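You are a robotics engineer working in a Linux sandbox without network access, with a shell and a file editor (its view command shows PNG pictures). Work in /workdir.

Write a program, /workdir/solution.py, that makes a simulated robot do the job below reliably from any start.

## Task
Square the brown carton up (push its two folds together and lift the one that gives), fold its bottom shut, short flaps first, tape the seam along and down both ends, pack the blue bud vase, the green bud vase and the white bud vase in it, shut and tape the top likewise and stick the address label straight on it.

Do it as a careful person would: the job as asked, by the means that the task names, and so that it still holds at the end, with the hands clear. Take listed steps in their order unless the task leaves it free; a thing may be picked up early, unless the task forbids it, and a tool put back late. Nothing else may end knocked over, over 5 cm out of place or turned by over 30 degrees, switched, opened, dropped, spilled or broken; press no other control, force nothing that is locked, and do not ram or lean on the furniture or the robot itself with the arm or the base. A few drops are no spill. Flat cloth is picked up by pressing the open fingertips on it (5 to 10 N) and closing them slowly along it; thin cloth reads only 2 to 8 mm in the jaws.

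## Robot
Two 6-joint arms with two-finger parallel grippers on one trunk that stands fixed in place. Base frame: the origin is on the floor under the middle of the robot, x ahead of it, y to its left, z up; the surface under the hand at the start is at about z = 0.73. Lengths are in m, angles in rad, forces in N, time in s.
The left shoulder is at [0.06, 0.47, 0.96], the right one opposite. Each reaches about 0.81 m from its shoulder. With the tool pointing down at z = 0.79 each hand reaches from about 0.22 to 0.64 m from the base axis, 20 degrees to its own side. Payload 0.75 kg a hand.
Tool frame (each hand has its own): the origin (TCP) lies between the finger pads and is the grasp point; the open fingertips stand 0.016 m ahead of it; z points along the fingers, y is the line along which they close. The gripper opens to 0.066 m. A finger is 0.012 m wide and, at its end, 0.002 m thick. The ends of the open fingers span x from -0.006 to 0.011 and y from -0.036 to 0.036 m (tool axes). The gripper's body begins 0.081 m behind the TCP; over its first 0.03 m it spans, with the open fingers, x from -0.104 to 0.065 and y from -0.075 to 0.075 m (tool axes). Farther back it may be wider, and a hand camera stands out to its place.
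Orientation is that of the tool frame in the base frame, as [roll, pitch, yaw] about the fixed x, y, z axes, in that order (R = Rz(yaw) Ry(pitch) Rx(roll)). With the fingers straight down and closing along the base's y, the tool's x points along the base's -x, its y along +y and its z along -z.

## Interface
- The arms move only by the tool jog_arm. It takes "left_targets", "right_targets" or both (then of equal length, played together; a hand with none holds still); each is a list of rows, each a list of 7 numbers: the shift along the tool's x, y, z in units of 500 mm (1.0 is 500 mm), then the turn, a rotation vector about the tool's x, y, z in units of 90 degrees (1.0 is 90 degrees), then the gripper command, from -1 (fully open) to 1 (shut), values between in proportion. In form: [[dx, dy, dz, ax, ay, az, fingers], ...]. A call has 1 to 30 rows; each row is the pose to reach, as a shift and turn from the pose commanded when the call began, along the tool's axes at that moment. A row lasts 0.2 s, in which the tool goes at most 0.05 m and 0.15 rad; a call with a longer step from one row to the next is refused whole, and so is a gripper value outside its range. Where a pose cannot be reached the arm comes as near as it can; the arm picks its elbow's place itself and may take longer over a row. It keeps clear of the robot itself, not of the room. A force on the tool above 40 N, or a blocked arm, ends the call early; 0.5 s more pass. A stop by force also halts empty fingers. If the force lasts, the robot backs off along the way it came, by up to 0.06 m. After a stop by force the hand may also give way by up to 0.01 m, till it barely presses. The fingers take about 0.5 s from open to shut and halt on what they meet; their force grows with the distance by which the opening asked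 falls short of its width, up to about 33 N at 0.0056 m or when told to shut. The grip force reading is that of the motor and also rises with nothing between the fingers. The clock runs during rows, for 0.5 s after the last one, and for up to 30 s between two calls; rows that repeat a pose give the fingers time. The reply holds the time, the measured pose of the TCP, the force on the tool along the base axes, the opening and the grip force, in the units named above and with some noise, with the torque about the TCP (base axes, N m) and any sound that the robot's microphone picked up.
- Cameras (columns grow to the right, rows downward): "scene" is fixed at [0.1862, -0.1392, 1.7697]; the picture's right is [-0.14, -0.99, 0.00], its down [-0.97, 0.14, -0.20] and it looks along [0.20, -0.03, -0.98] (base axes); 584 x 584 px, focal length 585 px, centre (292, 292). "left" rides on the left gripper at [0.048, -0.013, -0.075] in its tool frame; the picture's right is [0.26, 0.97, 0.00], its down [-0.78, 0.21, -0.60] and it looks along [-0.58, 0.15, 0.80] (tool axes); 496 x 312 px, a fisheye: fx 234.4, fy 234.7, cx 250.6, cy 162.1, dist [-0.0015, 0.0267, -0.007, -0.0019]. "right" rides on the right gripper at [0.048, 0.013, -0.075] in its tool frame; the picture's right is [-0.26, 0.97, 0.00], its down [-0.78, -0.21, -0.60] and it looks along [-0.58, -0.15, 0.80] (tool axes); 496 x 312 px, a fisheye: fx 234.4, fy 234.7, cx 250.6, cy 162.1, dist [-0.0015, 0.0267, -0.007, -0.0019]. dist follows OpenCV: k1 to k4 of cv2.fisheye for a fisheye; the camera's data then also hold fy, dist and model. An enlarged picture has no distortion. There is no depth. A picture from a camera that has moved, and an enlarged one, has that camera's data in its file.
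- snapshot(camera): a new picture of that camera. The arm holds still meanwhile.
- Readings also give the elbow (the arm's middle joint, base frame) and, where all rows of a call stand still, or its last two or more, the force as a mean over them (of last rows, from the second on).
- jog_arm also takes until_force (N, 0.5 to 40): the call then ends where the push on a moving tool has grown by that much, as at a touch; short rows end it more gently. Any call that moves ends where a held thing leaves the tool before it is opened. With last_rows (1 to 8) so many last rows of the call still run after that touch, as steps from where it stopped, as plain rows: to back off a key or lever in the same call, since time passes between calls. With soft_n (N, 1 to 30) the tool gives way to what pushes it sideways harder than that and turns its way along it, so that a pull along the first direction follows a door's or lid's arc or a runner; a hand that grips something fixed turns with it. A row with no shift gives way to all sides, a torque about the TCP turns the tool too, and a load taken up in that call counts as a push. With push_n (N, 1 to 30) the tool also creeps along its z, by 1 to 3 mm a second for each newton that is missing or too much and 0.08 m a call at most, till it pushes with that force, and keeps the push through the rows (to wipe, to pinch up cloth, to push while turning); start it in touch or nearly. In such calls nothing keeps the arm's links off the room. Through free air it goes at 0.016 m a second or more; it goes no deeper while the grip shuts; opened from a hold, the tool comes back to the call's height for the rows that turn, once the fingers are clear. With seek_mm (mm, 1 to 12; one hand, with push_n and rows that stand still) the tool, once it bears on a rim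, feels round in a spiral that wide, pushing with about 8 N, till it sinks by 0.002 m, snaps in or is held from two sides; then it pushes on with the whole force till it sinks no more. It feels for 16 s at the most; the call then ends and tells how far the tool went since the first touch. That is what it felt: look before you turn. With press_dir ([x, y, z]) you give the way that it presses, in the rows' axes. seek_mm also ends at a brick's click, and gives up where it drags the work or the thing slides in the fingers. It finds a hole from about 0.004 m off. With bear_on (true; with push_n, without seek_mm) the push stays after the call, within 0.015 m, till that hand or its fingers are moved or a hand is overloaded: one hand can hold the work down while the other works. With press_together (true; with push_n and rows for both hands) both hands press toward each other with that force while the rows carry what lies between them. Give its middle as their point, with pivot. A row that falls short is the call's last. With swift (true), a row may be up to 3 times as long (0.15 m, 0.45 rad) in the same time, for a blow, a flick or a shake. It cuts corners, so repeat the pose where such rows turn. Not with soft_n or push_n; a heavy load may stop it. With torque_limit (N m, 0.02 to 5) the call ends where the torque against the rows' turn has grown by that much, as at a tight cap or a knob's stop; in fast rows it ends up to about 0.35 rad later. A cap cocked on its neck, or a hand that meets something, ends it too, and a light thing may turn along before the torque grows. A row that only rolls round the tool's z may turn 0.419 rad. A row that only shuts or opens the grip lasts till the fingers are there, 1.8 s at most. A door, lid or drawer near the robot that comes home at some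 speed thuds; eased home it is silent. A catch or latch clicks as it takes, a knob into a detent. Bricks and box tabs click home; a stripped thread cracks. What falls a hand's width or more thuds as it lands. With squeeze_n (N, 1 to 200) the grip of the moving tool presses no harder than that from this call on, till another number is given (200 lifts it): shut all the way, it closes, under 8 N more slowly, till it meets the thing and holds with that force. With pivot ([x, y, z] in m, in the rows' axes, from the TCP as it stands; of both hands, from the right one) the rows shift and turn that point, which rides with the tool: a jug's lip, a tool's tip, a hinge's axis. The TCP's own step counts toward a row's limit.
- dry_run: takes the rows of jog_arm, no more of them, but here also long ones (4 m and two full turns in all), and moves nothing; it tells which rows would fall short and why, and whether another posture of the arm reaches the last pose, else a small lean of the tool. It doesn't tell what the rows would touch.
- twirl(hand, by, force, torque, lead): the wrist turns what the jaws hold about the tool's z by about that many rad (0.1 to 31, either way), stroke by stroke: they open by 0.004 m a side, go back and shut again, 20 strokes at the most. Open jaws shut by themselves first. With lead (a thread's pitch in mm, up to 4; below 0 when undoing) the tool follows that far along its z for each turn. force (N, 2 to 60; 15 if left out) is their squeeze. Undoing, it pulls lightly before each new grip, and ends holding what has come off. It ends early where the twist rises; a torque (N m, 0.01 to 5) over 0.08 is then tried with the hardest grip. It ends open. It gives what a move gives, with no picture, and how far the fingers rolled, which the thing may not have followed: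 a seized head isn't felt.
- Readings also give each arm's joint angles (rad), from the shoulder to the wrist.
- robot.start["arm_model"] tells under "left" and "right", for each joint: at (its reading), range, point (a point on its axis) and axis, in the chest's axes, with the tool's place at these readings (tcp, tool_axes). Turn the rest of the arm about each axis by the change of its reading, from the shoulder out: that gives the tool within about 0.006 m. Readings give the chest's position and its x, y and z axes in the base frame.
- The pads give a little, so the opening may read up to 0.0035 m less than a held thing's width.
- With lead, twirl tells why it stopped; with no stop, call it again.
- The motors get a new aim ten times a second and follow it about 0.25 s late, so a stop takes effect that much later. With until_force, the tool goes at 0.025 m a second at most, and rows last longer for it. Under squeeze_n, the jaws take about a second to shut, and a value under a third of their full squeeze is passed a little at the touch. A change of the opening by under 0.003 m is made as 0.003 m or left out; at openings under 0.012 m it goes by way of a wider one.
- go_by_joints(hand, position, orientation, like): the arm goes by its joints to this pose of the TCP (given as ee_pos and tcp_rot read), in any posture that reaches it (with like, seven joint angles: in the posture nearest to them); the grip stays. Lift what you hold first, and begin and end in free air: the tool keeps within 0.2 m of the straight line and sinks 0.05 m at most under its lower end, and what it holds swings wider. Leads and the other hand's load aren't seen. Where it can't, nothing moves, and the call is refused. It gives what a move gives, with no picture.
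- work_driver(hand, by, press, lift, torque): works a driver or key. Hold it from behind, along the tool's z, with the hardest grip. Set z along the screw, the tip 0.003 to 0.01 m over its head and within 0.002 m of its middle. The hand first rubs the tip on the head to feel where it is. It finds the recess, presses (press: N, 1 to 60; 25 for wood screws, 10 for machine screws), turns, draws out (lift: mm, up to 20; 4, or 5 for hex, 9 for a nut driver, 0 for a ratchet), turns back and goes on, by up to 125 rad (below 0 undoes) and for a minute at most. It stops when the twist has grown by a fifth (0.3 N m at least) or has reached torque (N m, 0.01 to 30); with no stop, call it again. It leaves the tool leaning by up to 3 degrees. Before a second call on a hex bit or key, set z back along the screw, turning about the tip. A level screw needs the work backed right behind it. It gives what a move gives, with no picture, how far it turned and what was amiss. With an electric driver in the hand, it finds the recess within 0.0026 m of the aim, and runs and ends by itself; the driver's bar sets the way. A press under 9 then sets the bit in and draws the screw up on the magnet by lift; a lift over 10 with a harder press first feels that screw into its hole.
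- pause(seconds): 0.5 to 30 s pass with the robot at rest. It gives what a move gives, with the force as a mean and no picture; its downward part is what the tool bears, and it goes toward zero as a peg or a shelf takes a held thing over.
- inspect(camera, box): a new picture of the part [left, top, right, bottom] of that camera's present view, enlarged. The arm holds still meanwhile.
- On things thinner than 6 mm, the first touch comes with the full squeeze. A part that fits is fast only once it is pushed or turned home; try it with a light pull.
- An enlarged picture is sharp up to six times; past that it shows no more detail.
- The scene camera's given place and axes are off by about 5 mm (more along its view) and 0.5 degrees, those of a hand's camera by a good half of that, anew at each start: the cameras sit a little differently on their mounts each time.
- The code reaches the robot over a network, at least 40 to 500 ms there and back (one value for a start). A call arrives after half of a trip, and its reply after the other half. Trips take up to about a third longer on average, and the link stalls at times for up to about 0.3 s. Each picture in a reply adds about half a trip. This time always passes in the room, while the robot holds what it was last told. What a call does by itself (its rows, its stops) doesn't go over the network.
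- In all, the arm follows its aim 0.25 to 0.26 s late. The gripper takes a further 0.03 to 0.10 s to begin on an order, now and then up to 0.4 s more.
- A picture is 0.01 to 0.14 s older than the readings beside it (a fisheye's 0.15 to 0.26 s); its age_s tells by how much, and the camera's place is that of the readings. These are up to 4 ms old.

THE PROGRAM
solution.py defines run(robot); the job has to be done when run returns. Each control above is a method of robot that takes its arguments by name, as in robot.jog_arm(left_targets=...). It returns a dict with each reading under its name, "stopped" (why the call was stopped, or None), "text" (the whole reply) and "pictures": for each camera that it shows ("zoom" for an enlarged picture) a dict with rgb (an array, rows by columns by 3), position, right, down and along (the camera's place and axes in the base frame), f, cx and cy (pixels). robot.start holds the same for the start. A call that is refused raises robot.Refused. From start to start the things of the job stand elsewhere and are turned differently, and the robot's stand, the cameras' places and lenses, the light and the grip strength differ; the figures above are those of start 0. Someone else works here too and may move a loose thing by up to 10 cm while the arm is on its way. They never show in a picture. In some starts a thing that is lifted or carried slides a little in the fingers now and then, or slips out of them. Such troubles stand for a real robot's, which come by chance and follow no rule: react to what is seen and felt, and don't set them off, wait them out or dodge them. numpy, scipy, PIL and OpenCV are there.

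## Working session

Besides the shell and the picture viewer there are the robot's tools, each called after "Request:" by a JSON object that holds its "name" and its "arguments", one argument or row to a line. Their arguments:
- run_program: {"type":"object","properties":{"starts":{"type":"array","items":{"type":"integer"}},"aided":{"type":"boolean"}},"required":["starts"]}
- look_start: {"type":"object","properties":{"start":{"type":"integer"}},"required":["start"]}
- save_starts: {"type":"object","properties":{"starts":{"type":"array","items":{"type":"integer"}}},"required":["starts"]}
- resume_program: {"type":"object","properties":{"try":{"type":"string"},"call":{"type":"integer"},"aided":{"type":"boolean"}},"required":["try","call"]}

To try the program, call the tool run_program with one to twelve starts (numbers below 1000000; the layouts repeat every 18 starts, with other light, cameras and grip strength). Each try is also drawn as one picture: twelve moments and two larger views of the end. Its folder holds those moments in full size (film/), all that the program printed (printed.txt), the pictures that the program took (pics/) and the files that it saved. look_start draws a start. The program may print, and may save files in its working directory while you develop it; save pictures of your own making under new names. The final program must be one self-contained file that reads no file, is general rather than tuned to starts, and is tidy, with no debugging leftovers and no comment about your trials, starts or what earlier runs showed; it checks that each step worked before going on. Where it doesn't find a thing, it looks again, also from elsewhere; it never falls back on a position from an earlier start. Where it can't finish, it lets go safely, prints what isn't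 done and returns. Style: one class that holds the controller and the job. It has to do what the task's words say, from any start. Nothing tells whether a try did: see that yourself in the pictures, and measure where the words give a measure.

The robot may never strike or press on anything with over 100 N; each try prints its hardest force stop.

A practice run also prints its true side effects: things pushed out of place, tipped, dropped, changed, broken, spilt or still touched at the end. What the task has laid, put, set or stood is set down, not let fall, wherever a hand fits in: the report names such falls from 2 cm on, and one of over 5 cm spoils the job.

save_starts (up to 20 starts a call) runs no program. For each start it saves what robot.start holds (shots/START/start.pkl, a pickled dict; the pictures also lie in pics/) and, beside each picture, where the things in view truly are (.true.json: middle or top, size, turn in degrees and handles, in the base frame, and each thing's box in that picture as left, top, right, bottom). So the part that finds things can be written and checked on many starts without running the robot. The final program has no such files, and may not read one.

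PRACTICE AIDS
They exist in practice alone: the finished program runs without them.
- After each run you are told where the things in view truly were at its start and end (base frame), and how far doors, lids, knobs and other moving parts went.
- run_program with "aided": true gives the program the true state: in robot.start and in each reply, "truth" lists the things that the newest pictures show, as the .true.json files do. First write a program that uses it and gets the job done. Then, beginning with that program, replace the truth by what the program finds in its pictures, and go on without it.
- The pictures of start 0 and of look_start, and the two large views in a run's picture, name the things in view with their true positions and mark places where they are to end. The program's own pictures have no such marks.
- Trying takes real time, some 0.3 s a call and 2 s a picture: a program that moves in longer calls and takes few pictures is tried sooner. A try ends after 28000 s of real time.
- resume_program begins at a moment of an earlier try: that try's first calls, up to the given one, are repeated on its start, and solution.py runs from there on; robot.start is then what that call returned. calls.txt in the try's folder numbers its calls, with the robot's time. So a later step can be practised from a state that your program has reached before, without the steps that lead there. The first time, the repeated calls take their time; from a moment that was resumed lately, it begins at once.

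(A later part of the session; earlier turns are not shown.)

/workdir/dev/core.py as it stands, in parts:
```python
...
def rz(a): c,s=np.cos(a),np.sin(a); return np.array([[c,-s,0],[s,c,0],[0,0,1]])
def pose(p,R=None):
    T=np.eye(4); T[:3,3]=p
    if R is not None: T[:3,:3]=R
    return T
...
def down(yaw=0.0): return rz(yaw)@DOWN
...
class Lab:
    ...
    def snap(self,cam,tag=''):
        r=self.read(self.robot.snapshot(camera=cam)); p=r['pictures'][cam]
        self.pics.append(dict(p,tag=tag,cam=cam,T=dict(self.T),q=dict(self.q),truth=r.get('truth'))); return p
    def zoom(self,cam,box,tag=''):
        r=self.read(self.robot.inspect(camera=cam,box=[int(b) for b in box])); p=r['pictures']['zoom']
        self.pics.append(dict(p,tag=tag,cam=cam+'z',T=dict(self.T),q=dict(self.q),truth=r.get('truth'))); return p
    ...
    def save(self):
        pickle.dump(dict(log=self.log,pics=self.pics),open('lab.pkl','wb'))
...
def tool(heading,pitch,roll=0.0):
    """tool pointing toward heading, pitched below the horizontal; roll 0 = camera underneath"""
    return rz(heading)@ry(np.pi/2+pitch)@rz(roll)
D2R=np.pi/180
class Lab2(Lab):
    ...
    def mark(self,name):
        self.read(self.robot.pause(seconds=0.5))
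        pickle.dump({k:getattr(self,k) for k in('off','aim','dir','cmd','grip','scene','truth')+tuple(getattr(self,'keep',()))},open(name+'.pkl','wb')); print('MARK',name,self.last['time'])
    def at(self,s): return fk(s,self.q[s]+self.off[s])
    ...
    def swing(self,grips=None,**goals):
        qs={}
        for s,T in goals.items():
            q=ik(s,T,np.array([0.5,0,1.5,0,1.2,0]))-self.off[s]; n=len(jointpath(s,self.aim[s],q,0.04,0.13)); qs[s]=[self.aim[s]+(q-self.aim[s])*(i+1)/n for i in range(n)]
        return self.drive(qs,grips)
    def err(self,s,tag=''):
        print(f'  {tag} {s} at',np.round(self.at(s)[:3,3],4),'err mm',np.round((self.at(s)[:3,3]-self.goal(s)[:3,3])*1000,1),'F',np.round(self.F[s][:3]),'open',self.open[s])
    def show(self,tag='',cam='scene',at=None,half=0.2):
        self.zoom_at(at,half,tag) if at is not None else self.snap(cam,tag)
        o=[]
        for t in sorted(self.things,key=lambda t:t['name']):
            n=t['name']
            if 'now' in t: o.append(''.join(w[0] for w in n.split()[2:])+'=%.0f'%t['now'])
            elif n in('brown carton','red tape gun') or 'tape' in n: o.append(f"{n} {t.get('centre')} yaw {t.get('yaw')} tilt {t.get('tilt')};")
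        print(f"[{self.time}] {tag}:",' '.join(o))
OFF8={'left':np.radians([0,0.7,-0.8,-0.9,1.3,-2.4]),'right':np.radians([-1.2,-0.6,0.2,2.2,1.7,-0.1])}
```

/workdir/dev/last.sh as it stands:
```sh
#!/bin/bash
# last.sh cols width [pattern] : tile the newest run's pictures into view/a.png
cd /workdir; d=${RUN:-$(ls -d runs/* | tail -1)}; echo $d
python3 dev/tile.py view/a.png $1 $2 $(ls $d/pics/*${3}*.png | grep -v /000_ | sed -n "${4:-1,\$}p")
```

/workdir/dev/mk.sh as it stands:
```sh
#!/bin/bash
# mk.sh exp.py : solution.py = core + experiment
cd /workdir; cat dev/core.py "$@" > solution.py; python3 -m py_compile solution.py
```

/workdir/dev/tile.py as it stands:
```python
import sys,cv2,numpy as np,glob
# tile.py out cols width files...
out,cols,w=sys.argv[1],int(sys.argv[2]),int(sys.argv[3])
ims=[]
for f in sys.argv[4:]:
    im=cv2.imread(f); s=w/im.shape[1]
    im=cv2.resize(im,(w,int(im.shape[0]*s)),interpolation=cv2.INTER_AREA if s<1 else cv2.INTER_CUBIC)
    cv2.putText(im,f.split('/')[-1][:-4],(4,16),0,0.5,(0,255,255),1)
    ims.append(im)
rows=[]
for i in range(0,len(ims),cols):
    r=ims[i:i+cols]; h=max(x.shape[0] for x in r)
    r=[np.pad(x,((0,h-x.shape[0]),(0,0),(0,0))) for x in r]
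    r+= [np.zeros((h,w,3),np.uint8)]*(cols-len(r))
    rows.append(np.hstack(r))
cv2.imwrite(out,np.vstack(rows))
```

View /workdir/view/a.png

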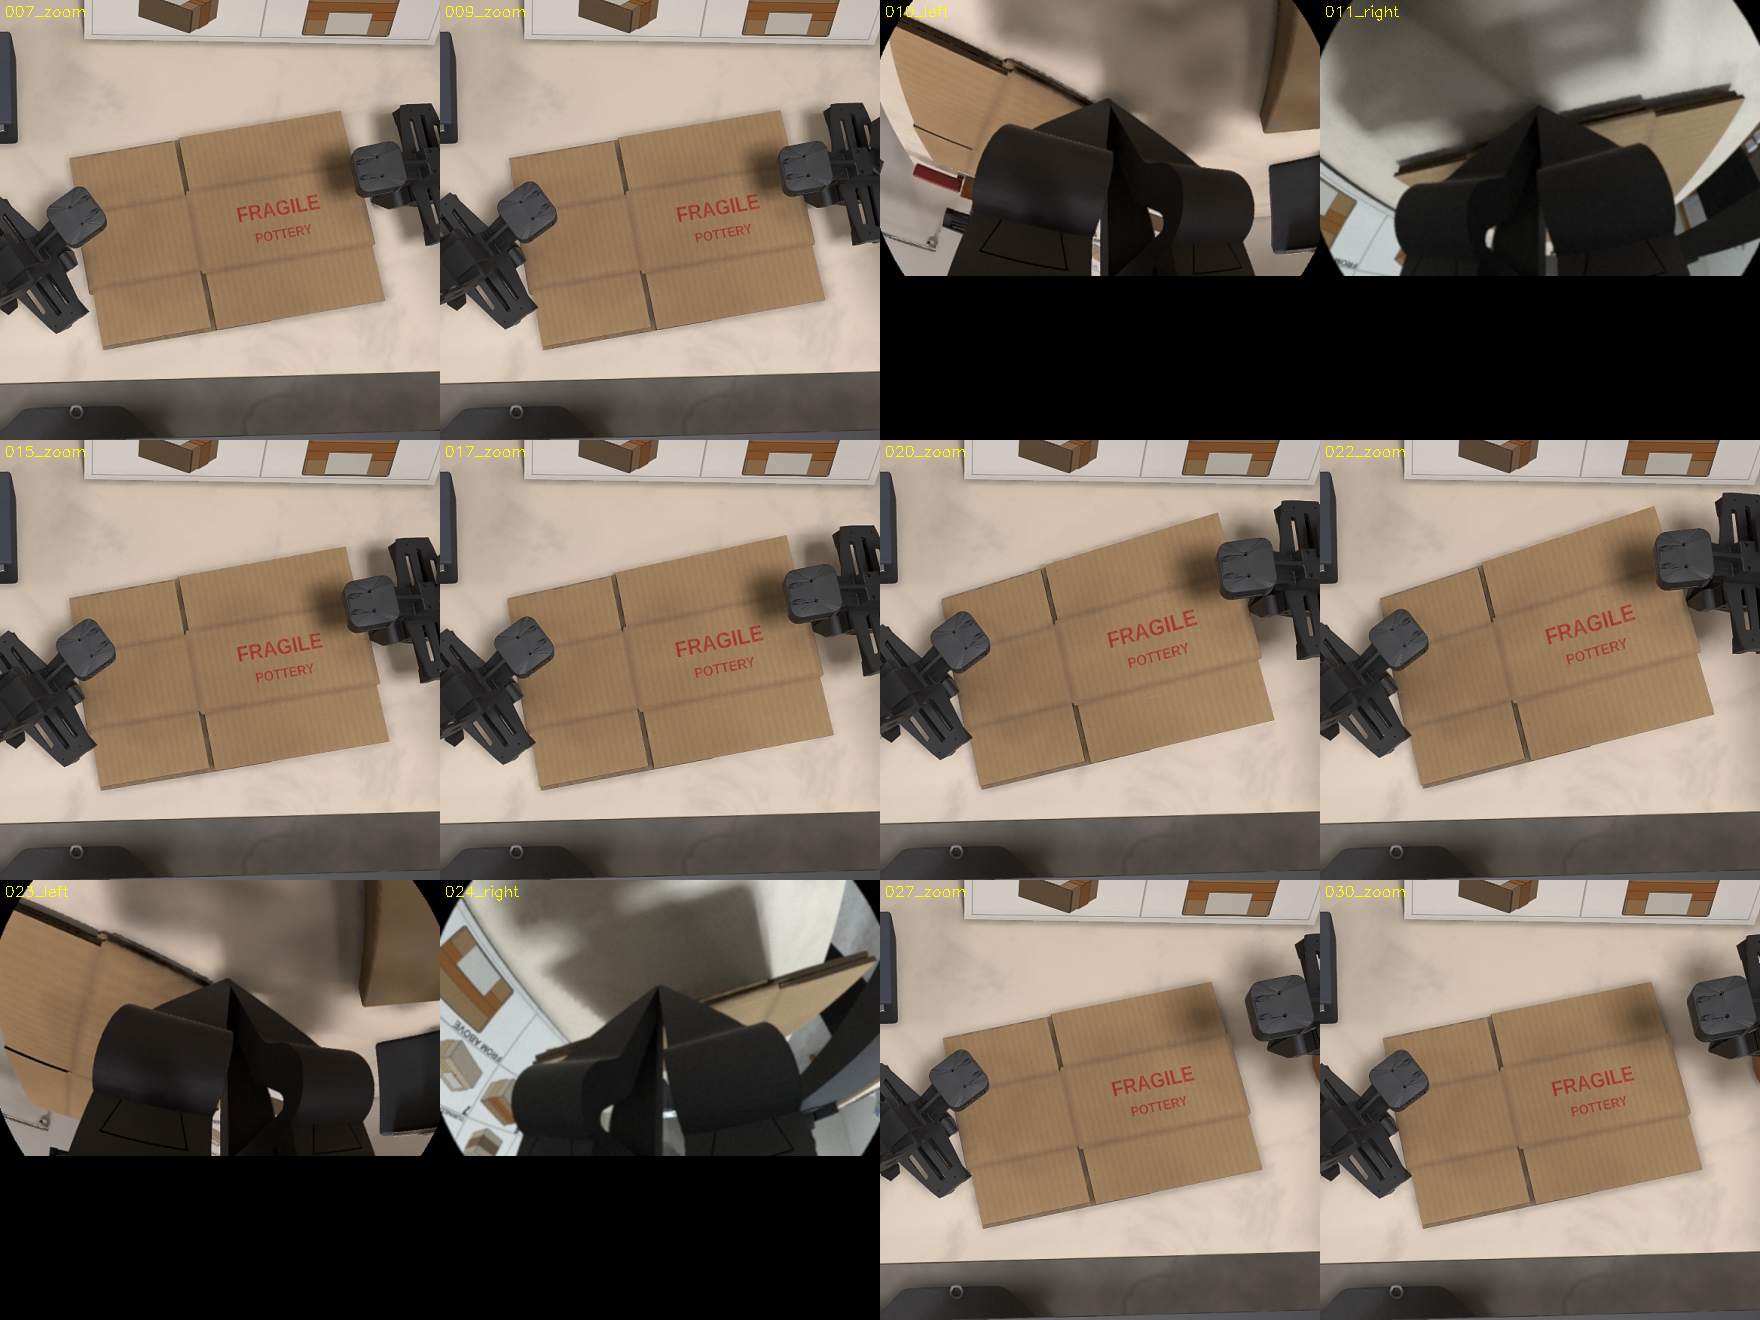

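```bash
cd /workdir; cat runs/008*/calls.txt | sed -n 5,14p; sed -i "s/'=%.0f'%t\['now'\]/'=%.3g'%t['now']/" dev/core.py
cat > dev/e4.py <<'E'
def run(robot):
    L=Lab2(robot,OFF8,'/workdir/runs/008_start8/touch.pkl')
    try: go(L)
    finally: L.save()
def go(L):
    a=-81.8*D2R; O=np.array([0.401,-0.127,0.73]); R=rz(a)
    W=lambda u,v,w: O+R@[u,v,w]
    def tip(P,Rt,y=0): return pose(P-Rt@[0.002,y,0.016],Rt)
    RL=tool(a+0.45,60*D2R); RR=tool(a+np.pi,72*D2R,0)
    L.zoom('right',[100,60,400,250]);L.zoom('left',[100,20,400,210])
    for d in (0.01,0.02,0.03,0.04,0.05,0.06):
        r=L.go(left=tip(W(-0.101+d*0.3,-d*0.25,0.002),RL),right=tip(W(0.222-d,-d*0.3,0.004),RR),step=0.004); L.err('left'); L.err('right')
        L.show(f'push{d}',at=W(0.06,0,0.03),half=0.25)
        if r['stopped']: break
    L.zoom('right',[100,60,400,250]);L.zoom('left',[100,20,400,210])
E
dev/mk.sh dev/e4.py
```

```text
5 8.3 s jog_arm
6 8.4 s inspect
7 10.4 s jog_arm
8 10.4 s inspect
9 10.6 s snapshot
10 10.7 s snapshot
11 11.8 s pause
12 13.4 s jog_arm
13 13.4 s inspect
14 15.1 s jog_arm
```

Request:
{"name": "resume_program", "arguments": {
  "try": "008_start8",
  "call": 11,
  "aided": true
}}

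```text
start 8: the program ran to its end; ended at 16 s after 10 calls; force stops 1, the hardest at 40 N; side effects: parcel right is still touched; parcel left is still touched; picture: runs/009_start8/film.png
truly, at the start (base frame, m): brown carton middle [0.401, -0.127, 0.732], turned -82.0 degrees; bud vase middle [0.348, 0.215, 0.777], turned 75.0 degrees; brown carton inside top [0.359, -0.133, 0.798], turned -82.0 degrees; bud vase middle [0.331, 0.12, 0.777], turned 75.0 degrees; bud vase middle [0.42, 0.15, 0.777], turned 75.0 degrees; address label middle [0.538, 0.106, 0.805], turned -89.0 degrees; brown carton left wall middle [0.396, -0.092, 0.738], turned to 2.0 degrees (shut 90.0, open 0.0); brown carton front bottom flap middle [0.321, -0.138, 0.732], turned to 0.0 degrees (shut 90.0, open 0.0); brown carton left bottom flap middle [0.319, -0.103, 0.738], turned to 0.0 degrees (shut 90.0, open 0.0); brown carton back wall middle [0.42, -0.255, 0.74], turned to 178.0 degrees (shut 90.0, open 0.0); brown carton back bottom flap middle [0.339, -0.267, 0.74], turned to 0.0 degrees (shut 90.0, open 0.0); brown carton left top flap middle [0.473, -0.081, 0.738], turned to 0.0 degrees (shut 90.0, open 0.0); brown carton front top flap middle [0.482, -0.115, 0.732], turned to 0.0 degrees (shut 90.0, open 0.0); vase board middle [0.377, 0.157, 0.736], turned -105.0 degrees; brown carton back top flap middle [0.5, -0.244, 0.74], turned to 0.0 degrees (shut 90.0, open 0.0); label feeder middle [0.57, 0.106, 0.767], turned -89.0 degrees
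truly, at the end (base frame, m): brown carton middle [0.401, -0.124, 0.732], turned -82.0 degrees; bud vase middle [0.348, 0.215, 0.777], turned 75.0 degrees; brown carton inside top [0.359, -0.13, 0.798], turned -82.0 degrees; bud vase middle [0.331, 0.12, 0.777], turned 75.0 degrees; bud vase middle [0.42, 0.15, 0.777], turned 75.0 degrees; address label middle [0.538, 0.106, 0.805], turned -89.0 degrees; brown carton right wall middle [0.424, -0.288, 0.734], turned to 2.0 degrees (shut 90.0, open 0.0); brown carton left wall middle [0.396, -0.09, 0.738], turned to 2.0 degrees (shut 90.0, open 0.0); brown carton right top flap middle [0.501, -0.277, 0.734], turned to -0.0 degrees (shut 90.0, open 0.0); brown carton left top flap middle [0.472, -0.079, 0.738], turned to 0.0 degrees (shut 90.0, open 0.0); brown carton back wall middle [0.419, -0.253, 0.74], turned to 178.0 degrees (shut 90.0, open 0.0); brown carton right bottom flap middle [0.347, -0.299, 0.734], turned to -0.0 degrees (shut 90.0, open 0.0); brown carton left bottom flap middle [0.319, -0.101, 0.738], turned to 0.0 degrees (shut 90.0, open 0.0); brown carton back top flap middle [0.5, -0.242, 0.74], turned to 0.0 degrees (shut 90.0, open 0.0); brown carton front top flap middle [0.481, -0.113, 0.732], turned to 0.0 degrees (shut 90.0, open 0.0); brown carton back bottom flap middle [0.339, -0.265, 0.74], turned to 0.0 degrees (shut 90.0, open 0.0)
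truly, parts that move: brown carton left wall turns from 90 (shut) to 0 (open) degrees: 2 at the start, 2 to 2 on the way, 2 at the end; brown carton front bottom flap turns from 90 (shut) to 0 (open) degrees: 0 at the start, 0 to 0 on the way, 0 at the end; brown carton left bottom flap turns from 90 (shut) to 0 (open) degrees: 0 at the start, 0 to 0 on the way, 0 at the end; brown carton back wall turns from 90 (shut) to 0 (open) degrees: 178 at the start, 178 to 178 on the way, 178 at the end; brown carton back bottom flap turns from 90 (shut) to 0 (open) degrees: 0 at the start, 0 to 0 on the way, 0 at the end; brown carton left top flap turns from 90 (shut) to 0 (open) degrees: 0 at the start, 0 to 0 on the way, 0 at the end; brown carton front top flap turns from 90 (shut) to 0 (open) degrees: 0 at the start, 0 to 0 on the way, 0 at the end; brown carton back top flap turns from 90 (shut) to 0 (open) degrees: 0 at the start, 0 to 0 on the way, 0 at the end
   left at [ 0.3872 -0.0166  0.7462] err mm [ 6.2  8.6 -0.7] F [-9. 22.  9.] open 0.0
   right at [ 0.4362 -0.3592  0.7508] err mm [  7.5 -18.9   0.9] F [ 15. -17.  -4.] open 0.0
[13.2] push0.01: brown carton [0.401, -0.125, 0.732] yaw -82.0 tilt 0; bbf=0 btf=0 bw=178 fbf=0 ftf=0 lbf=0 ltf=0 lw=2 red tape gun [0.424, -0.506, 0.759] yaw 9.0 tilt 0;
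   left at [ 0.3883 -0.016   0.7467] err mm [ 9.3 12.5 -0.1] F [-12.  32.  13.] open 0.0
   right at [ 0.4358 -0.3581  0.7509] err mm [ 11.5 -27.3   1. ] F [ 17. -24.  -2.] open 0.0
[14.5] push0.02: brown carton [0.401, -0.124, 0.732] yaw -82.0 tilt 0; bbf=0 btf=0 bw=178 fbf=0 ftf=0 lbf=0 ltf=0 lw=2 red tape gun [0.424, -0.506, 0.759] yaw 9.0 tilt 0;
   >> ['stops so far: 1, the hardest at 40 N', 'stopped in row 3 (left hand): the force on the tool passed its limit at 40 N (the readings are from after the stop); the commanded pose is now the measured one']
   left at [ 0.3902 -0.015   0.7458] err mm [0. 0. 0.] F [ 2. -2. -0.] open 0.0
   right at [ 0.4361 -0.36    0.7512] err mm [0. 0. 0.] F [-6. -1. -1.] open 0.0
[15.7] push0.03: brown carton [0.401, -0.124, 0.732] yaw -82.0 tilt 0; bbf=0 btf=0 bw=178 fbf=0 ftf=0 lbf=0 ltf=0 lw=2 red tape gun [0.424, -0.506, 0.759] yaw 9.0 tilt 0;
```

```bash
cd /workdir; dev/last.sh 4 440
```

```text
runs/009_start8
```

View /workdir/view/a.png

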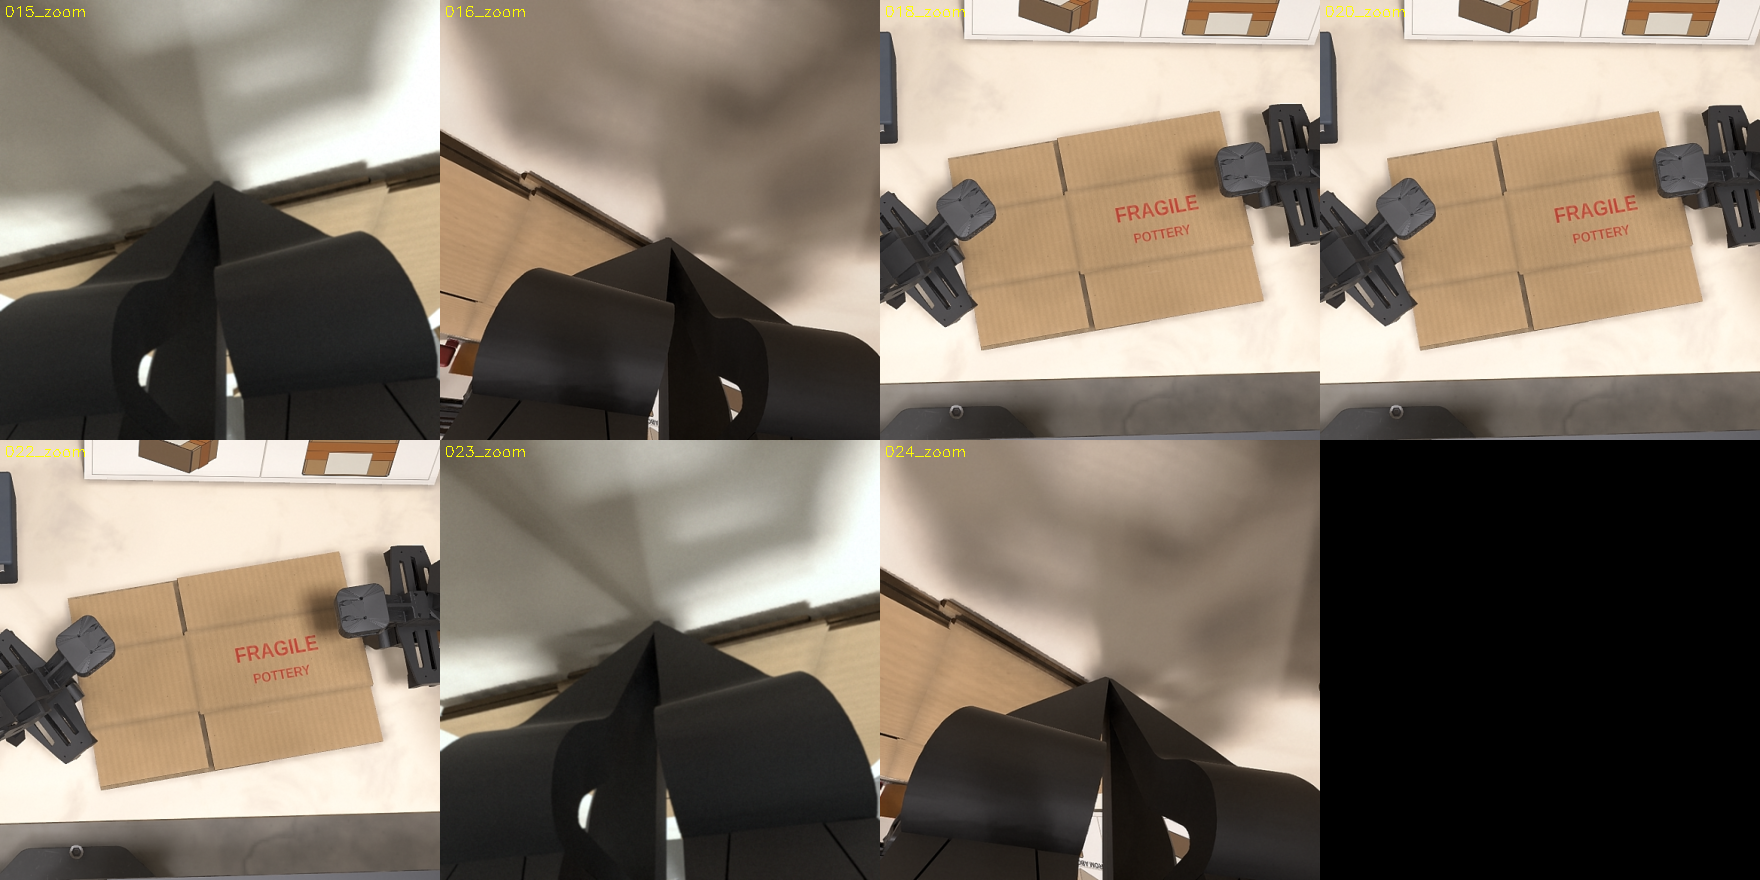

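```bash
cd /workdir; cat > dev/e5.py <<'E'
def run(robot):
    L=Lab2(robot,OFF8)
    try: go(L)
    finally: L.save()
def go(L):
    a=-81.8*D2R; O=np.array([0.401,-0.127,0.73]); R=rz(a)
    W=lambda u,v,w: O+R@[u,v,w]
    def tip(P,Rt,y): return pose(P-Rt@[0.002,y,0.016],Rt)
    RL=tool(a,72*D2R,-np.pi/2); RR=tool(a+np.pi,72*D2R,np.pi/2)
    yl=0.033*np.sign(-RL[2,1]); yr=0.033*np.sign(-RR[2,1]); print(yl,yr,RL,RR)
    l=lambda u,h,v=0: tip(W(u,v,h),RL,yl); r=lambda u,h,v=0: tip(W(u,v,h),RR,yr)
    L.swing(left=l(-0.115,0.15),right=r(0.245,0.15))
    L.go(left=l(-0.115,0.02),right=r(0.245,0.02))
    L.go(left=l(-0.115,-0.008),right=r(0.245,-0.008),step=0.005); L.err('left'); L.err('right')
    zl=L.at('left')[2,3]-l(0,0)[2,3]; zr=L.at('right')[2,3]-r(0,0)[2,3]; print('table',zl,zr)
    L.mark('down')
    for hl,hr in ((0.002,0.003),(0.002,0.0065),(0.002,0.008),(0.002,0.0095),(0.0035,0.008)):
        L.go(left=l(-0.108,zl+hl+0.005),right=r(0.238,zr+hr+0.005),step=0.01)
        L.go(left=l(-0.108,zl+hl),right=r(0.238,zr+hr),step=0.005)
        L.go(left=l(-0.100,zl+hl),right=r(0.229,zr+hr),step=0.005); L.err('left'); L.err('right')
        L.go(left=l(-0.092,zl+hl,-0.006),right=r(0.209,zr+hr,-0.006),step=0.005); L.err('left'); L.err('right')
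        L.show(f'push{hl,hr}',at=W(0.06,0,0.03),half=0.25)
        if L.truth['brown carton left wall']['now']>4: break
        L.go(right=r(0.209,zr+hr+0.015,-0.006),step=0.005); L.show(f'lift',at=W(0.06,0,0.03),half=0.25)
        if L.truth['brown carton left wall']['now']>4: break
        L.go(right=r(0.215,zr+hr),step=0.01)
    L.snap('left'); L.snap('right')
E
dev/mk.sh dev/e5.py
```

```text
(no output)
```

Request:
{"name": "run_program", "arguments": {
  "starts": [8],
  "aided": true
}}

```text
start 8: the program ran to its end; ended at 44 s after 46 calls; force stops 0; side effects: parcel is still touched; parcel right is still touched; parcel left is still touched; picture: runs/010_start8/film.png
truly, at the start (base frame, m): brown carton middle [0.401, -0.127, 0.732], turned -82.0 degrees; bud vase middle [0.348, 0.215, 0.777], turned 75.0 degrees; brown carton inside top [0.359, -0.133, 0.798], turned -82.0 degrees; bud vase middle [0.331, 0.12, 0.777], turned 75.0 degrees; bud vase middle [0.42, 0.15, 0.777], turned 75.0 degrees; address label middle [0.538, 0.106, 0.805], turned -89.0 degrees; brown carton left wall middle [0.396, -0.092, 0.738], turned to 2.0 degrees (shut 90.0, open 0.0); brown carton front bottom flap middle [0.321, -0.138, 0.732], turned to 0.0 degrees (shut 90.0, open 0.0); brown carton left bottom flap middle [0.319, -0.103, 0.738], turned to 0.0 degrees (shut 90.0, open 0.0); brown carton back wall middle [0.42, -0.255, 0.74], turned to 178.0 degrees (shut 90.0, open 0.0); brown carton back bottom flap middle [0.339, -0.267, 0.74], turned to 0.0 degrees (shut 90.0, open 0.0); brown carton left top flap middle [0.473, -0.081, 0.738], turned to 0.0 degrees (shut 90.0, open 0.0); brown carton front top flap middle [0.482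, -0.115, 0.732], turned to 0.0 degrees (shut 90.0, open 0.0); vase board middle [0.377, 0.157, 0.736], turned -105.0 degrees; brown carton back top flap middle [0.5, -0.244, 0.74], turned to 0.0 degrees (shut 90.0, open 0.0); label feeder middle [0.57, 0.106, 0.767], turned -89.0 degrees
truly, at the end (base frame, m): brown carton middle [0.403, -0.124, 0.732], turned -80.0 degrees; bud vase middle [0.348, 0.215, 0.777], turned 75.0 degrees; brown carton inside top [0.361, -0.132, 0.798], turned -80.0 degrees; bud vase middle [0.331, 0.12, 0.777], turned 75.0 degrees; bud vase middle [0.42, 0.15, 0.777], turned 75.0 degrees; address label middle [0.538, 0.106, 0.805], turned -89.0 degrees; brown carton left wall middle [0.396, -0.09, 0.738], turned to 2.0 degrees (shut 90.0, open 0.0); brown carton back wall middle [0.426, -0.252, 0.74], turned to 178.0 degrees (shut 90.0, open 0.0); brown carton left top flap middle [0.473, -0.076, 0.738], turned to 0.0 degrees (shut 90.0, open 0.0); brown carton left bottom flap middle [0.32, -0.104, 0.738], turned to 0.0 degrees (shut 90.0, open 0.0); brown carton front top flap middle [0.483, -0.11, 0.732], turned to 0.1 degrees (shut 90.0, open 0.0); brown carton back bottom flap middle [0.346, -0.267, 0.74], turned to 0.0 degrees (shut 90.0, open 0.0); brown carton back top flap middle [0.506, -0.238, 0.74], turned to 0.0 degrees (shut 90.0, open 0.0); brown carton front bottom flap middle [0.323, -0.139, 0.732], turned to 0.1 degrees (shut 90.0, open 0.0); red tape gun middle [0.424, -0.506, 0.759], turned 9.0 degrees; vase board middle [0.377, 0.157, 0.736], turned -105.0 degrees
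truly, parts that move: brown carton left wall turns from 90 (shut) to 0 (open) degrees: 2 at the start, 2 to 2 on the way, 2 at the end; brown carton front bottom flap turns from 90 (shut) to 0 (open) degrees: 0 at the start, 0 to 0.1 on the way, 0.1 at the end; brown carton left bottom flap turns from 90 (shut) to 0 (open) degrees: 0 at the start, 0 to 0 on the way, 0 at the end; brown carton back wall turns from 90 (shut) to 0 (open) degrees: 178 at the start, 178 to 178 on the way, 178 at the end; brown carton back bottom flap turns from 90 (shut) to 0 (open) degrees: 0 at the start, 0 to 0 on the way, 0 at the end; brown carton left top flap turns from 90 (shut) to 0 (open) degrees: 0 at the start, 0 to 0 on the way, 0 at the end; brown carton front top flap turns from 90 (shut) to 0 (open) degrees: 0 at the start, 0 to 0.1 on the way, 0.1 at the end; brown carton back top flap turns from 90 (shut) to 0 (open) degrees: 0 at the start, 0 to 0 on the way, 0 at the end

[18.8] push(0.002, 0.0065): brown carton [0.401, -0.126, 0.732] yaw -81.0 tilt 0; bbf=0 btf=0 bw=178 fbf=0.1 ftf=0 lbf=0 ltf=0 lw=2 red tape gun [0.424, -0.506, 0.759] yaw 9.0 tilt 0;
[20.1] lift: brown carton [0.4, -0.126, 0.736] yaw -82.0 tilt 2; bbf=0 btf=0 bw=178 fbf=0.1 ftf=0 lbf=0 ltf=0 lw=2 red tape gun [0.424, -0.506, 0.759] yaw 9.0 tilt 0;
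   left at [ 0.3934 -0.0539  0.7576] err mm [ 0.9 -0.   2. ] F [-14.  22.   3.] open 0.066
   right at [ 0.4293 -0.3288  0.7638] err mm [-2.6 -1.6 -2.5] F [-4. -3.  5.] open 0.066
   left at [ 0.3951 -0.0536  0.756 ] err mm [7.4 9.1 0.4] F [-17.  34.   9.] open 0.066
   right at [ 0.4283 -0.3275  0.7627] err mm [  5.3 -19.2  -3.5] F [ 16. -14.  -6.] open 0.066
[26.0] push(0.002, 0.008): brown carton [0.401, -0.126, 0.732] yaw -81.0 tilt 0; bbf=0 btf=0 bw=178 fbf=0.1 ftf=0 lbf=0 ltf=0 lw=2 red tape gun [0.424, -0.506, 0.759] yaw 9.0 tilt 0;
[27.5] lift: brown carton [0.4, -0.126, 0.736] yaw -82.0 tilt 2; bbf=0 btf=0 bw=178 fbf=0.1 ftf=0 lbf=0 ltf=0 lw=2 red tape gun [0.424, -0.506, 0.759] yaw 9.0 tilt 0;
   left at [ 0.394  -0.0523  0.7567] err mm [1.6 1.6 1.2] F [-13.  21.   4.] open 0.066
   right at [ 0.4271 -0.3292  0.7647] err mm [-4.8 -2.  -3. ] F [-7. -3.  6.] open 0.066
   left at [ 0.3949 -0.0534  0.7556] err mm [ 7.2  9.3 -0. ] F [-15.  31.  10.] open 0.066
   right at [ 0.4278 -0.3269  0.7645] err mm [  4.7 -18.6  -3.3] F [ 15. -15.  -7.] open 0.066
[33.5] push(0.002, 0.0095): brown carton [0.4, -0.126, 0.732] yaw -81.0 tilt 0; bbf=0 btf=0 bw=178 fbf=0.1 ftf=0 lbf=0 ltf=0 lw=2 red tape gun [0.424, -0.506, 0.759] yaw 9.0 tilt 0;
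[34.8] lift: brown carton [0.4, -0.126, 0.735] yaw -81.0 tilt 2; bbf=0 btf=0 bw=178 fbf=0.1 ftf=0 lbf=0 ltf=0 lw=2 red tape gun [0.424, -0.506, 0.759] yaw 9.0 tilt 0;
   left at [ 0.3952 -0.0519  0.7576] err mm [2.7 2.  0.5] F [-14.  22.   5.] open 0.066
   right at [ 0.4274 -0.3287  0.7636] err mm [-4.5 -1.5 -2.7] F [-12.  -5.   5.] open 0.066
   left at [ 0.3959 -0.0524  0.7563] err mm [ 8.2 10.2 -0.8] F [-15.  30.   8.] open 0.066
   right at [ 0.4294 -0.327   0.7634] err mm [  6.3 -18.8  -2.8] F [ 16. -14.  -3.] open 0.066
[40.8] push(0.0035, 0.008): brown carton [0.402, -0.125, 0.732] yaw -80.0 tilt 0; bbf=0 btf=0 bw=178 fbf=0.1 ftf=0.1 lbf=0 ltf=0 lw=2 red tape gun [0.424, -0.506, 0.759] yaw 9.0 tilt 0;
[42.3] lift: brown carton [0.401, -0.125, 0.735] yaw -81.0 tilt 2; bbf=0 btf=0 bw=178 fbf=0.1 ftf=0.1 lbf=0 ltf=0 lw=2 red tape gun [0.424, -0.506, 0.759] yaw 9.0 tilt 0;
```

```bash
cd /workdir; dev/last.sh 4 440; head -14 $(ls -d runs/* | tail -1)/printed.txt
```

```text
runs/010_start8
0.033 -0.033 [[-0.9898 -0.1356  0.0441]
 [-0.1426  0.9413 -0.3059]
 [-0.     -0.309  -0.9511]] [[-0.9898 -0.1356 -0.0441]
 [-0.1426  0.9413  0.3059]
 [-0.      0.309  -0.9511]]
   left at [ 0.3894 -0.0388  0.7536] err mm [-0.9  0.2  6.2] F [-14.  19.  12.] open 0.066
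   right at [ 0.4343 -0.3456  0.7582] err mm [ 0.1 -2.6 10.8] F [-14.  -7.  33.] open 0.0655
table -0.0018373013086340206 0.0028297779719692606
MARK down 6.6
   left at [ 0.3932 -0.0538  0.7559] err mm [0.7 0.1 0.3] F [-13.  20.   5.] open 0.066
   right at [ 0.431  -0.3353  0.759 ] err mm [-0.9 -8.1 -2.3] F [-5. -9. 10.] open 0.066
   left at [ 0.3944 -0.0535  0.7559] err mm [6.7 9.2 0.3] F [-16.  32.   9.] open 0.066
   right at [ 0.4285 -0.3262  0.7587] err mm [  5.4 -18.   -2.6] F [ 16. -14.  -6.] open 0.066
[11.4] push(0.002, 0.003): brown carton [0.401, -0.126, 0.732] yaw -82.0 tilt 0; bbf=0 btf=0 bw=178 fbf=0 ftf=0 lbf=0 ltf=0 lw=2 red tape gun [0.424, -0.506, 0.759] yaw 9.0 tilt 0;
```

View /workdir/view/a.png

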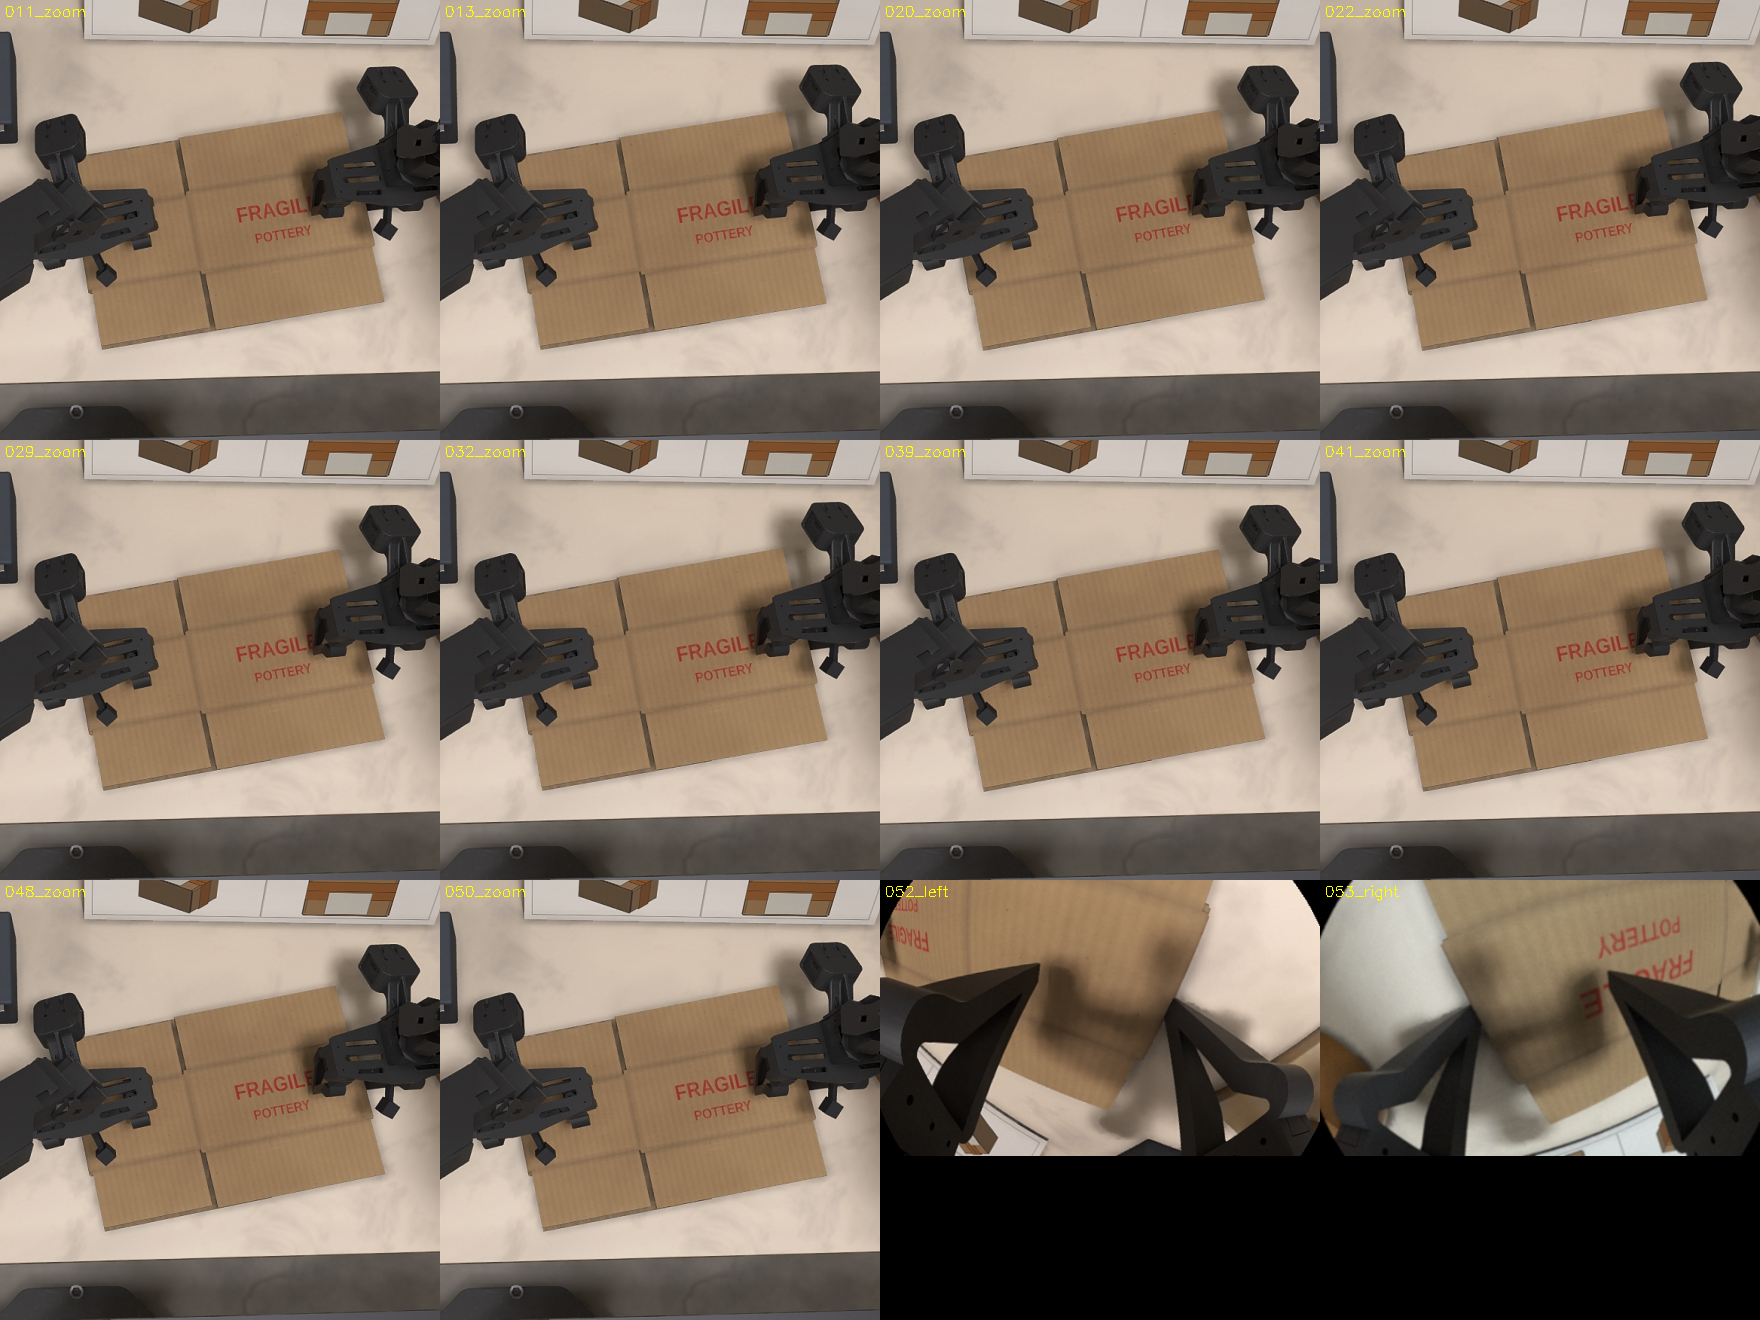

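```bash
cd /workdir; grep pause runs/010*/calls.txt; cat > dev/e5.py <<'E'
def run(robot):
    L=Lab2(robot,OFF8,'/workdir/runs/010_start8/down.pkl')
    try: go(L)
    finally: L.save()
def go(L):
    a=-81.8*D2R; O=np.array([0.401,-0.127,0.73]); R=rz(a)
    W=lambda u,v,w: O+R@[u,v,w]
    def tip(P,Rt,y): return pose(P-Rt@[0.002,y,0.016],Rt)
    RL=tool(a,72*D2R,-np.pi/2); RR=tool(a+np.pi,72*D2R,np.pi/2)
    yl=0.033*np.sign(-RL[2,1]); yr=0.033*np.sign(-RR[2,1])
    l=lambda u,h,v=0: tip(W(u,v,h),RL,yl); r=lambda u,h,v=0: tip(W(u,v,h),RR,yr)
    zl=L.at('left')[2,3]-l(0,0)[2,3]; zr=L.at('right')[2,3]-r(0,0)[2,3]
    H=lambda: 'h %.1f %.1f'%((L.at('left')[2,3]-l(0,zl)[2,3])*1000,(L.at('right')[2,3]-r(0,zr)[2,3])*1000)
    for hl,hr in ((0.002,0.0105),(0.002,0.012),(0.002,0.0135),(0.0,0.0115),(0.0035,0.0115),(0.002,0.015)):
        L.go(left=l(-0.108,zl+hl+0.005),right=r(0.238,zr+hr+0.005),step=0.01)
        L.go(left=l(-0.108,zl+hl),right=r(0.238,zr+hr),step=0.005)
        L.go(left=l(-0.101,zl+hl),right=r(0.224,zr+hr),step=0.005); h=H()
        L.go(right=r(0.222,zr+hr+0.012),step=0.005)
        L.go(right=r(0.188,zr+hr+0.014,-0.012),step=0.004); print(h,H(),np.round(L.F['left'][:3]),np.round(L.F['right'][:3]))
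        L.show(f'push{hl,hr}',cam='right')
        if L.truth['brown carton back wall']['now']<176: break
        L.go(right=r(0.222,zr+hr),step=0.01)
E
dev/mk.sh dev/e5.py
```

```text
4 6.6 s pause
```

Request:
{"name": "resume_program", "arguments": {
  "try": "010_start8",
  "call": 4,
  "aided": true
}}

```text
start 8: the program ran to its end; ended at 14 s after 6 calls; force stops 0; side effects: parcel is still touched; parcel right is still touched; parcel back is still touched; picture: runs/011_start8/film.png
truly, at the start (base frame, m): brown carton middle [0.401, -0.127, 0.732], turned -82.0 degrees; bud vase middle [0.348, 0.215, 0.777], turned 75.0 degrees; brown carton inside top [0.359, -0.133, 0.798], turned -82.0 degrees; bud vase middle [0.331, 0.12, 0.777], turned 75.0 degrees; bud vase middle [0.42, 0.15, 0.777], turned 75.0 degrees; address label middle [0.538, 0.106, 0.805], turned -89.0 degrees; brown carton left wall middle [0.396, -0.092, 0.738], turned to 2.0 degrees (shut 90.0, open 0.0); brown carton front bottom flap middle [0.321, -0.138, 0.732], turned to 0.0 degrees (shut 90.0, open 0.0); brown carton left bottom flap middle [0.319, -0.103, 0.738], turned to 0.0 degrees (shut 90.0, open 0.0); brown carton back wall middle [0.42, -0.255, 0.74], turned to 178.0 degrees (shut 90.0, open 0.0); brown carton back bottom flap middle [0.339, -0.267, 0.74], turned to 0.0 degrees (shut 90.0, open 0.0); brown carton left top flap middle [0.473, -0.081, 0.738], turned to 0.0 degrees (shut 90.0, open 0.0); brown carton front top flap middle [0.482, -0.115, 0.732], turned to 0.0 degrees (shut 90.0, open 0.0); vase board middle [0.377, 0.157, 0.736], turned -105.0 degrees; brown carton back top flap middle [0.5, -0.244, 0.74], turned to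 0.0 degrees (shut 90.0, open 0.0); label feeder middle [0.57, 0.106, 0.767], turned -89.0 degrees
truly, at the end (base frame, m): brown carton middle [0.402, -0.117, 0.732], turned -84.0 degrees; bud vase middle [0.348, 0.215, 0.777], turned 75.0 degrees; brown carton inside top [0.36, -0.121, 0.798], turned -84.0 degrees; bud vase middle [0.331, 0.12, 0.777], turned 75.0 degrees; bud vase middle [0.42, 0.15, 0.777], turned 75.0 degrees; address label middle [0.538, 0.106, 0.805], turned -89.0 degrees; brown carton left wall middle [0.398, -0.081, 0.744], turned to 7.8 degrees (shut 90.0, open 0.0); brown carton back wall middle [0.415, -0.245, 0.753], turned to 172.2 degrees (shut 90.0, open 0.0); brown carton left top flap middle [0.475, -0.073, 0.744], turned to 0.0 degrees (shut 90.0, open 0.0); brown carton left bottom flap middle [0.321, -0.089, 0.744], turned to 0.0 degrees (shut 90.0, open 0.0); brown carton front top flap middle [0.483, -0.108, 0.732], turned to 0.0 degrees (shut 90.0, open 0.0); brown carton back top flap middle [0.496, -0.236, 0.753], turned to 0.0 degrees (shut 90.0, open 0.0); brown carton back bottom flap middle [0.335, -0.253, 0.753], turned to 0.0 degrees (shut 90.0, open 0.0); brown carton front bottom flap middle [0.321, -0.125, 0.732], turned to 0.1 degrees (shut 90.0, open 0.0); red tape gun middle [0.424, -0.506, 0.759], turned 9.0 degrees; vase board middle [0.377, 0.157, 0.736], turned -105.0 degrees
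truly, parts that move: brown carton left wall turns from 90 (shut) to 0 (open) degrees: 2 at the start, 2 to 7.8 on the way, 7.8 at the end; brown carton front bottom flap turns from 90 (shut) to 0 (open) degrees: 0 at the start, 0 to 0.1 on the way, 0.1 at the end; brown carton left bottom flap turns from 90 (shut) to 0 (open) degrees: 0 at the start, 0 to 0 on the way, 0 at the end; brown carton back wall turns from 90 (shut) to 0 (open) degrees: 178 at the start, 172.2 to 178 on the way, 172.2 at the end; brown carton back bottom flap turns from 90 (shut) to 0 (open) degrees: 0 at the start, 0 to 0 on the way, 0 at the end; brown carton left top flap turns from 90 (shut) to 0 (open) degrees: 0 at the start, 0 to 0 on the way, 0 at the end; brown carton front top flap turns from 90 (shut) to 0 (open) degrees: 0 at the start, 0 to 0 on the way, 0 at the end; brown carton back top flap turns from 90 (shut) to 0 (open) degrees: 0 at the start, 0 to 0 on the way, 0 at the end
h 1.2 8.1 h -0.6 20.3 [-9. 22. 12.] [ 18. -23.  -5.]
[13.7] push(0.002, 0.0105): brown carton [0.402, -0.117, 0.732] yaw -84.0 tilt 0; bbf=0 btf=0 bw=172 fbf=0.1 ftf=0 lbf=0 ltf=0 lw=7.8 red tape gun [0.424, -0.506, 0.759] yaw 9.0 tilt 0;
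```

```bash
cd /workdir
cat > dev/e6.py <<'E'
def run(robot):
    L=Lab2(robot,OFF8,'/workdir/runs/010_start8/down.pkl')
    try: go(L)
    finally: L.save()
def go(L):
    a=-81.8*D2R; O=np.array([0.401,-0.127,0.73]); R=rz(a)
    W=lambda u,v,w: O+R@[u,v,w]
    def tip(P,Rt,y): return pose(P-Rt@[0.002,y,0.016],Rt)
    RL=tool(a,72*D2R,-np.pi/2); RR=tool(a+np.pi,72*D2R,np.pi/2)
    yl=0.033*np.sign(-RL[2,1]); yr=0.033*np.sign(-RR[2,1])
    l=lambda u,h,v=0: tip(W(u,v,h),RL,yl); r=lambda u,h,v=0: tip(W(u,v,h),RR,yr)
    zl=L.at('left')[2,3]-l(0,0)[2,3]; zr=L.at('right')[2,3]-r(0,0)[2,3]
    def H(s):
        T=L.at(s); P=R.T@(T[:3,3]+T[:3,:3]@[0.002,yl if s=='left' else yr,0.016]-O); P[2]-=zl if s=='left' else zr
        return np.round(P*1000,1)
    def rep(t): print(t,H('left'),H('right'),np.round(L.F['left'][:3]),np.round(L.F['right'][:3]))
    hl,hr=0.002,0.0105
    L.go(left=l(-0.108,zl+hl+0.005),right=r(0.238,zr+hr+0.005),step=0.01)
    L.go(left=l(-0.108,zl+hl),right=r(0.238,zr+hr),step=0.005)
    L.go(left=l(-0.101,zl+hl),right=r(0.224,zr+hr),step=0.005); rep('touch')
    L.go(right=r(0.222,zr+hr+0.012),step=0.005); rep('lift')
    for u in (0.215,0.208,0.201,0.194,0.188):
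        L.go(right=r(u,zr+hr+0.014,-(0.222-u)*0.3),step=0.004); rep(u); L.show(cam='right')
        if L.truth['brown carton back wall']['now']<176: break
    L.go(right=r(0.215,zr+0.04),step=0.004); rep('up'); L.show(cam='right')
    L.go(right=r(0.245,zr+0.04),step=0.004); rep('free'); L.show(cam='right')
    L.mark('ajar')
E
dev/mk.sh dev/e6.py
```

```text
(no output)
```

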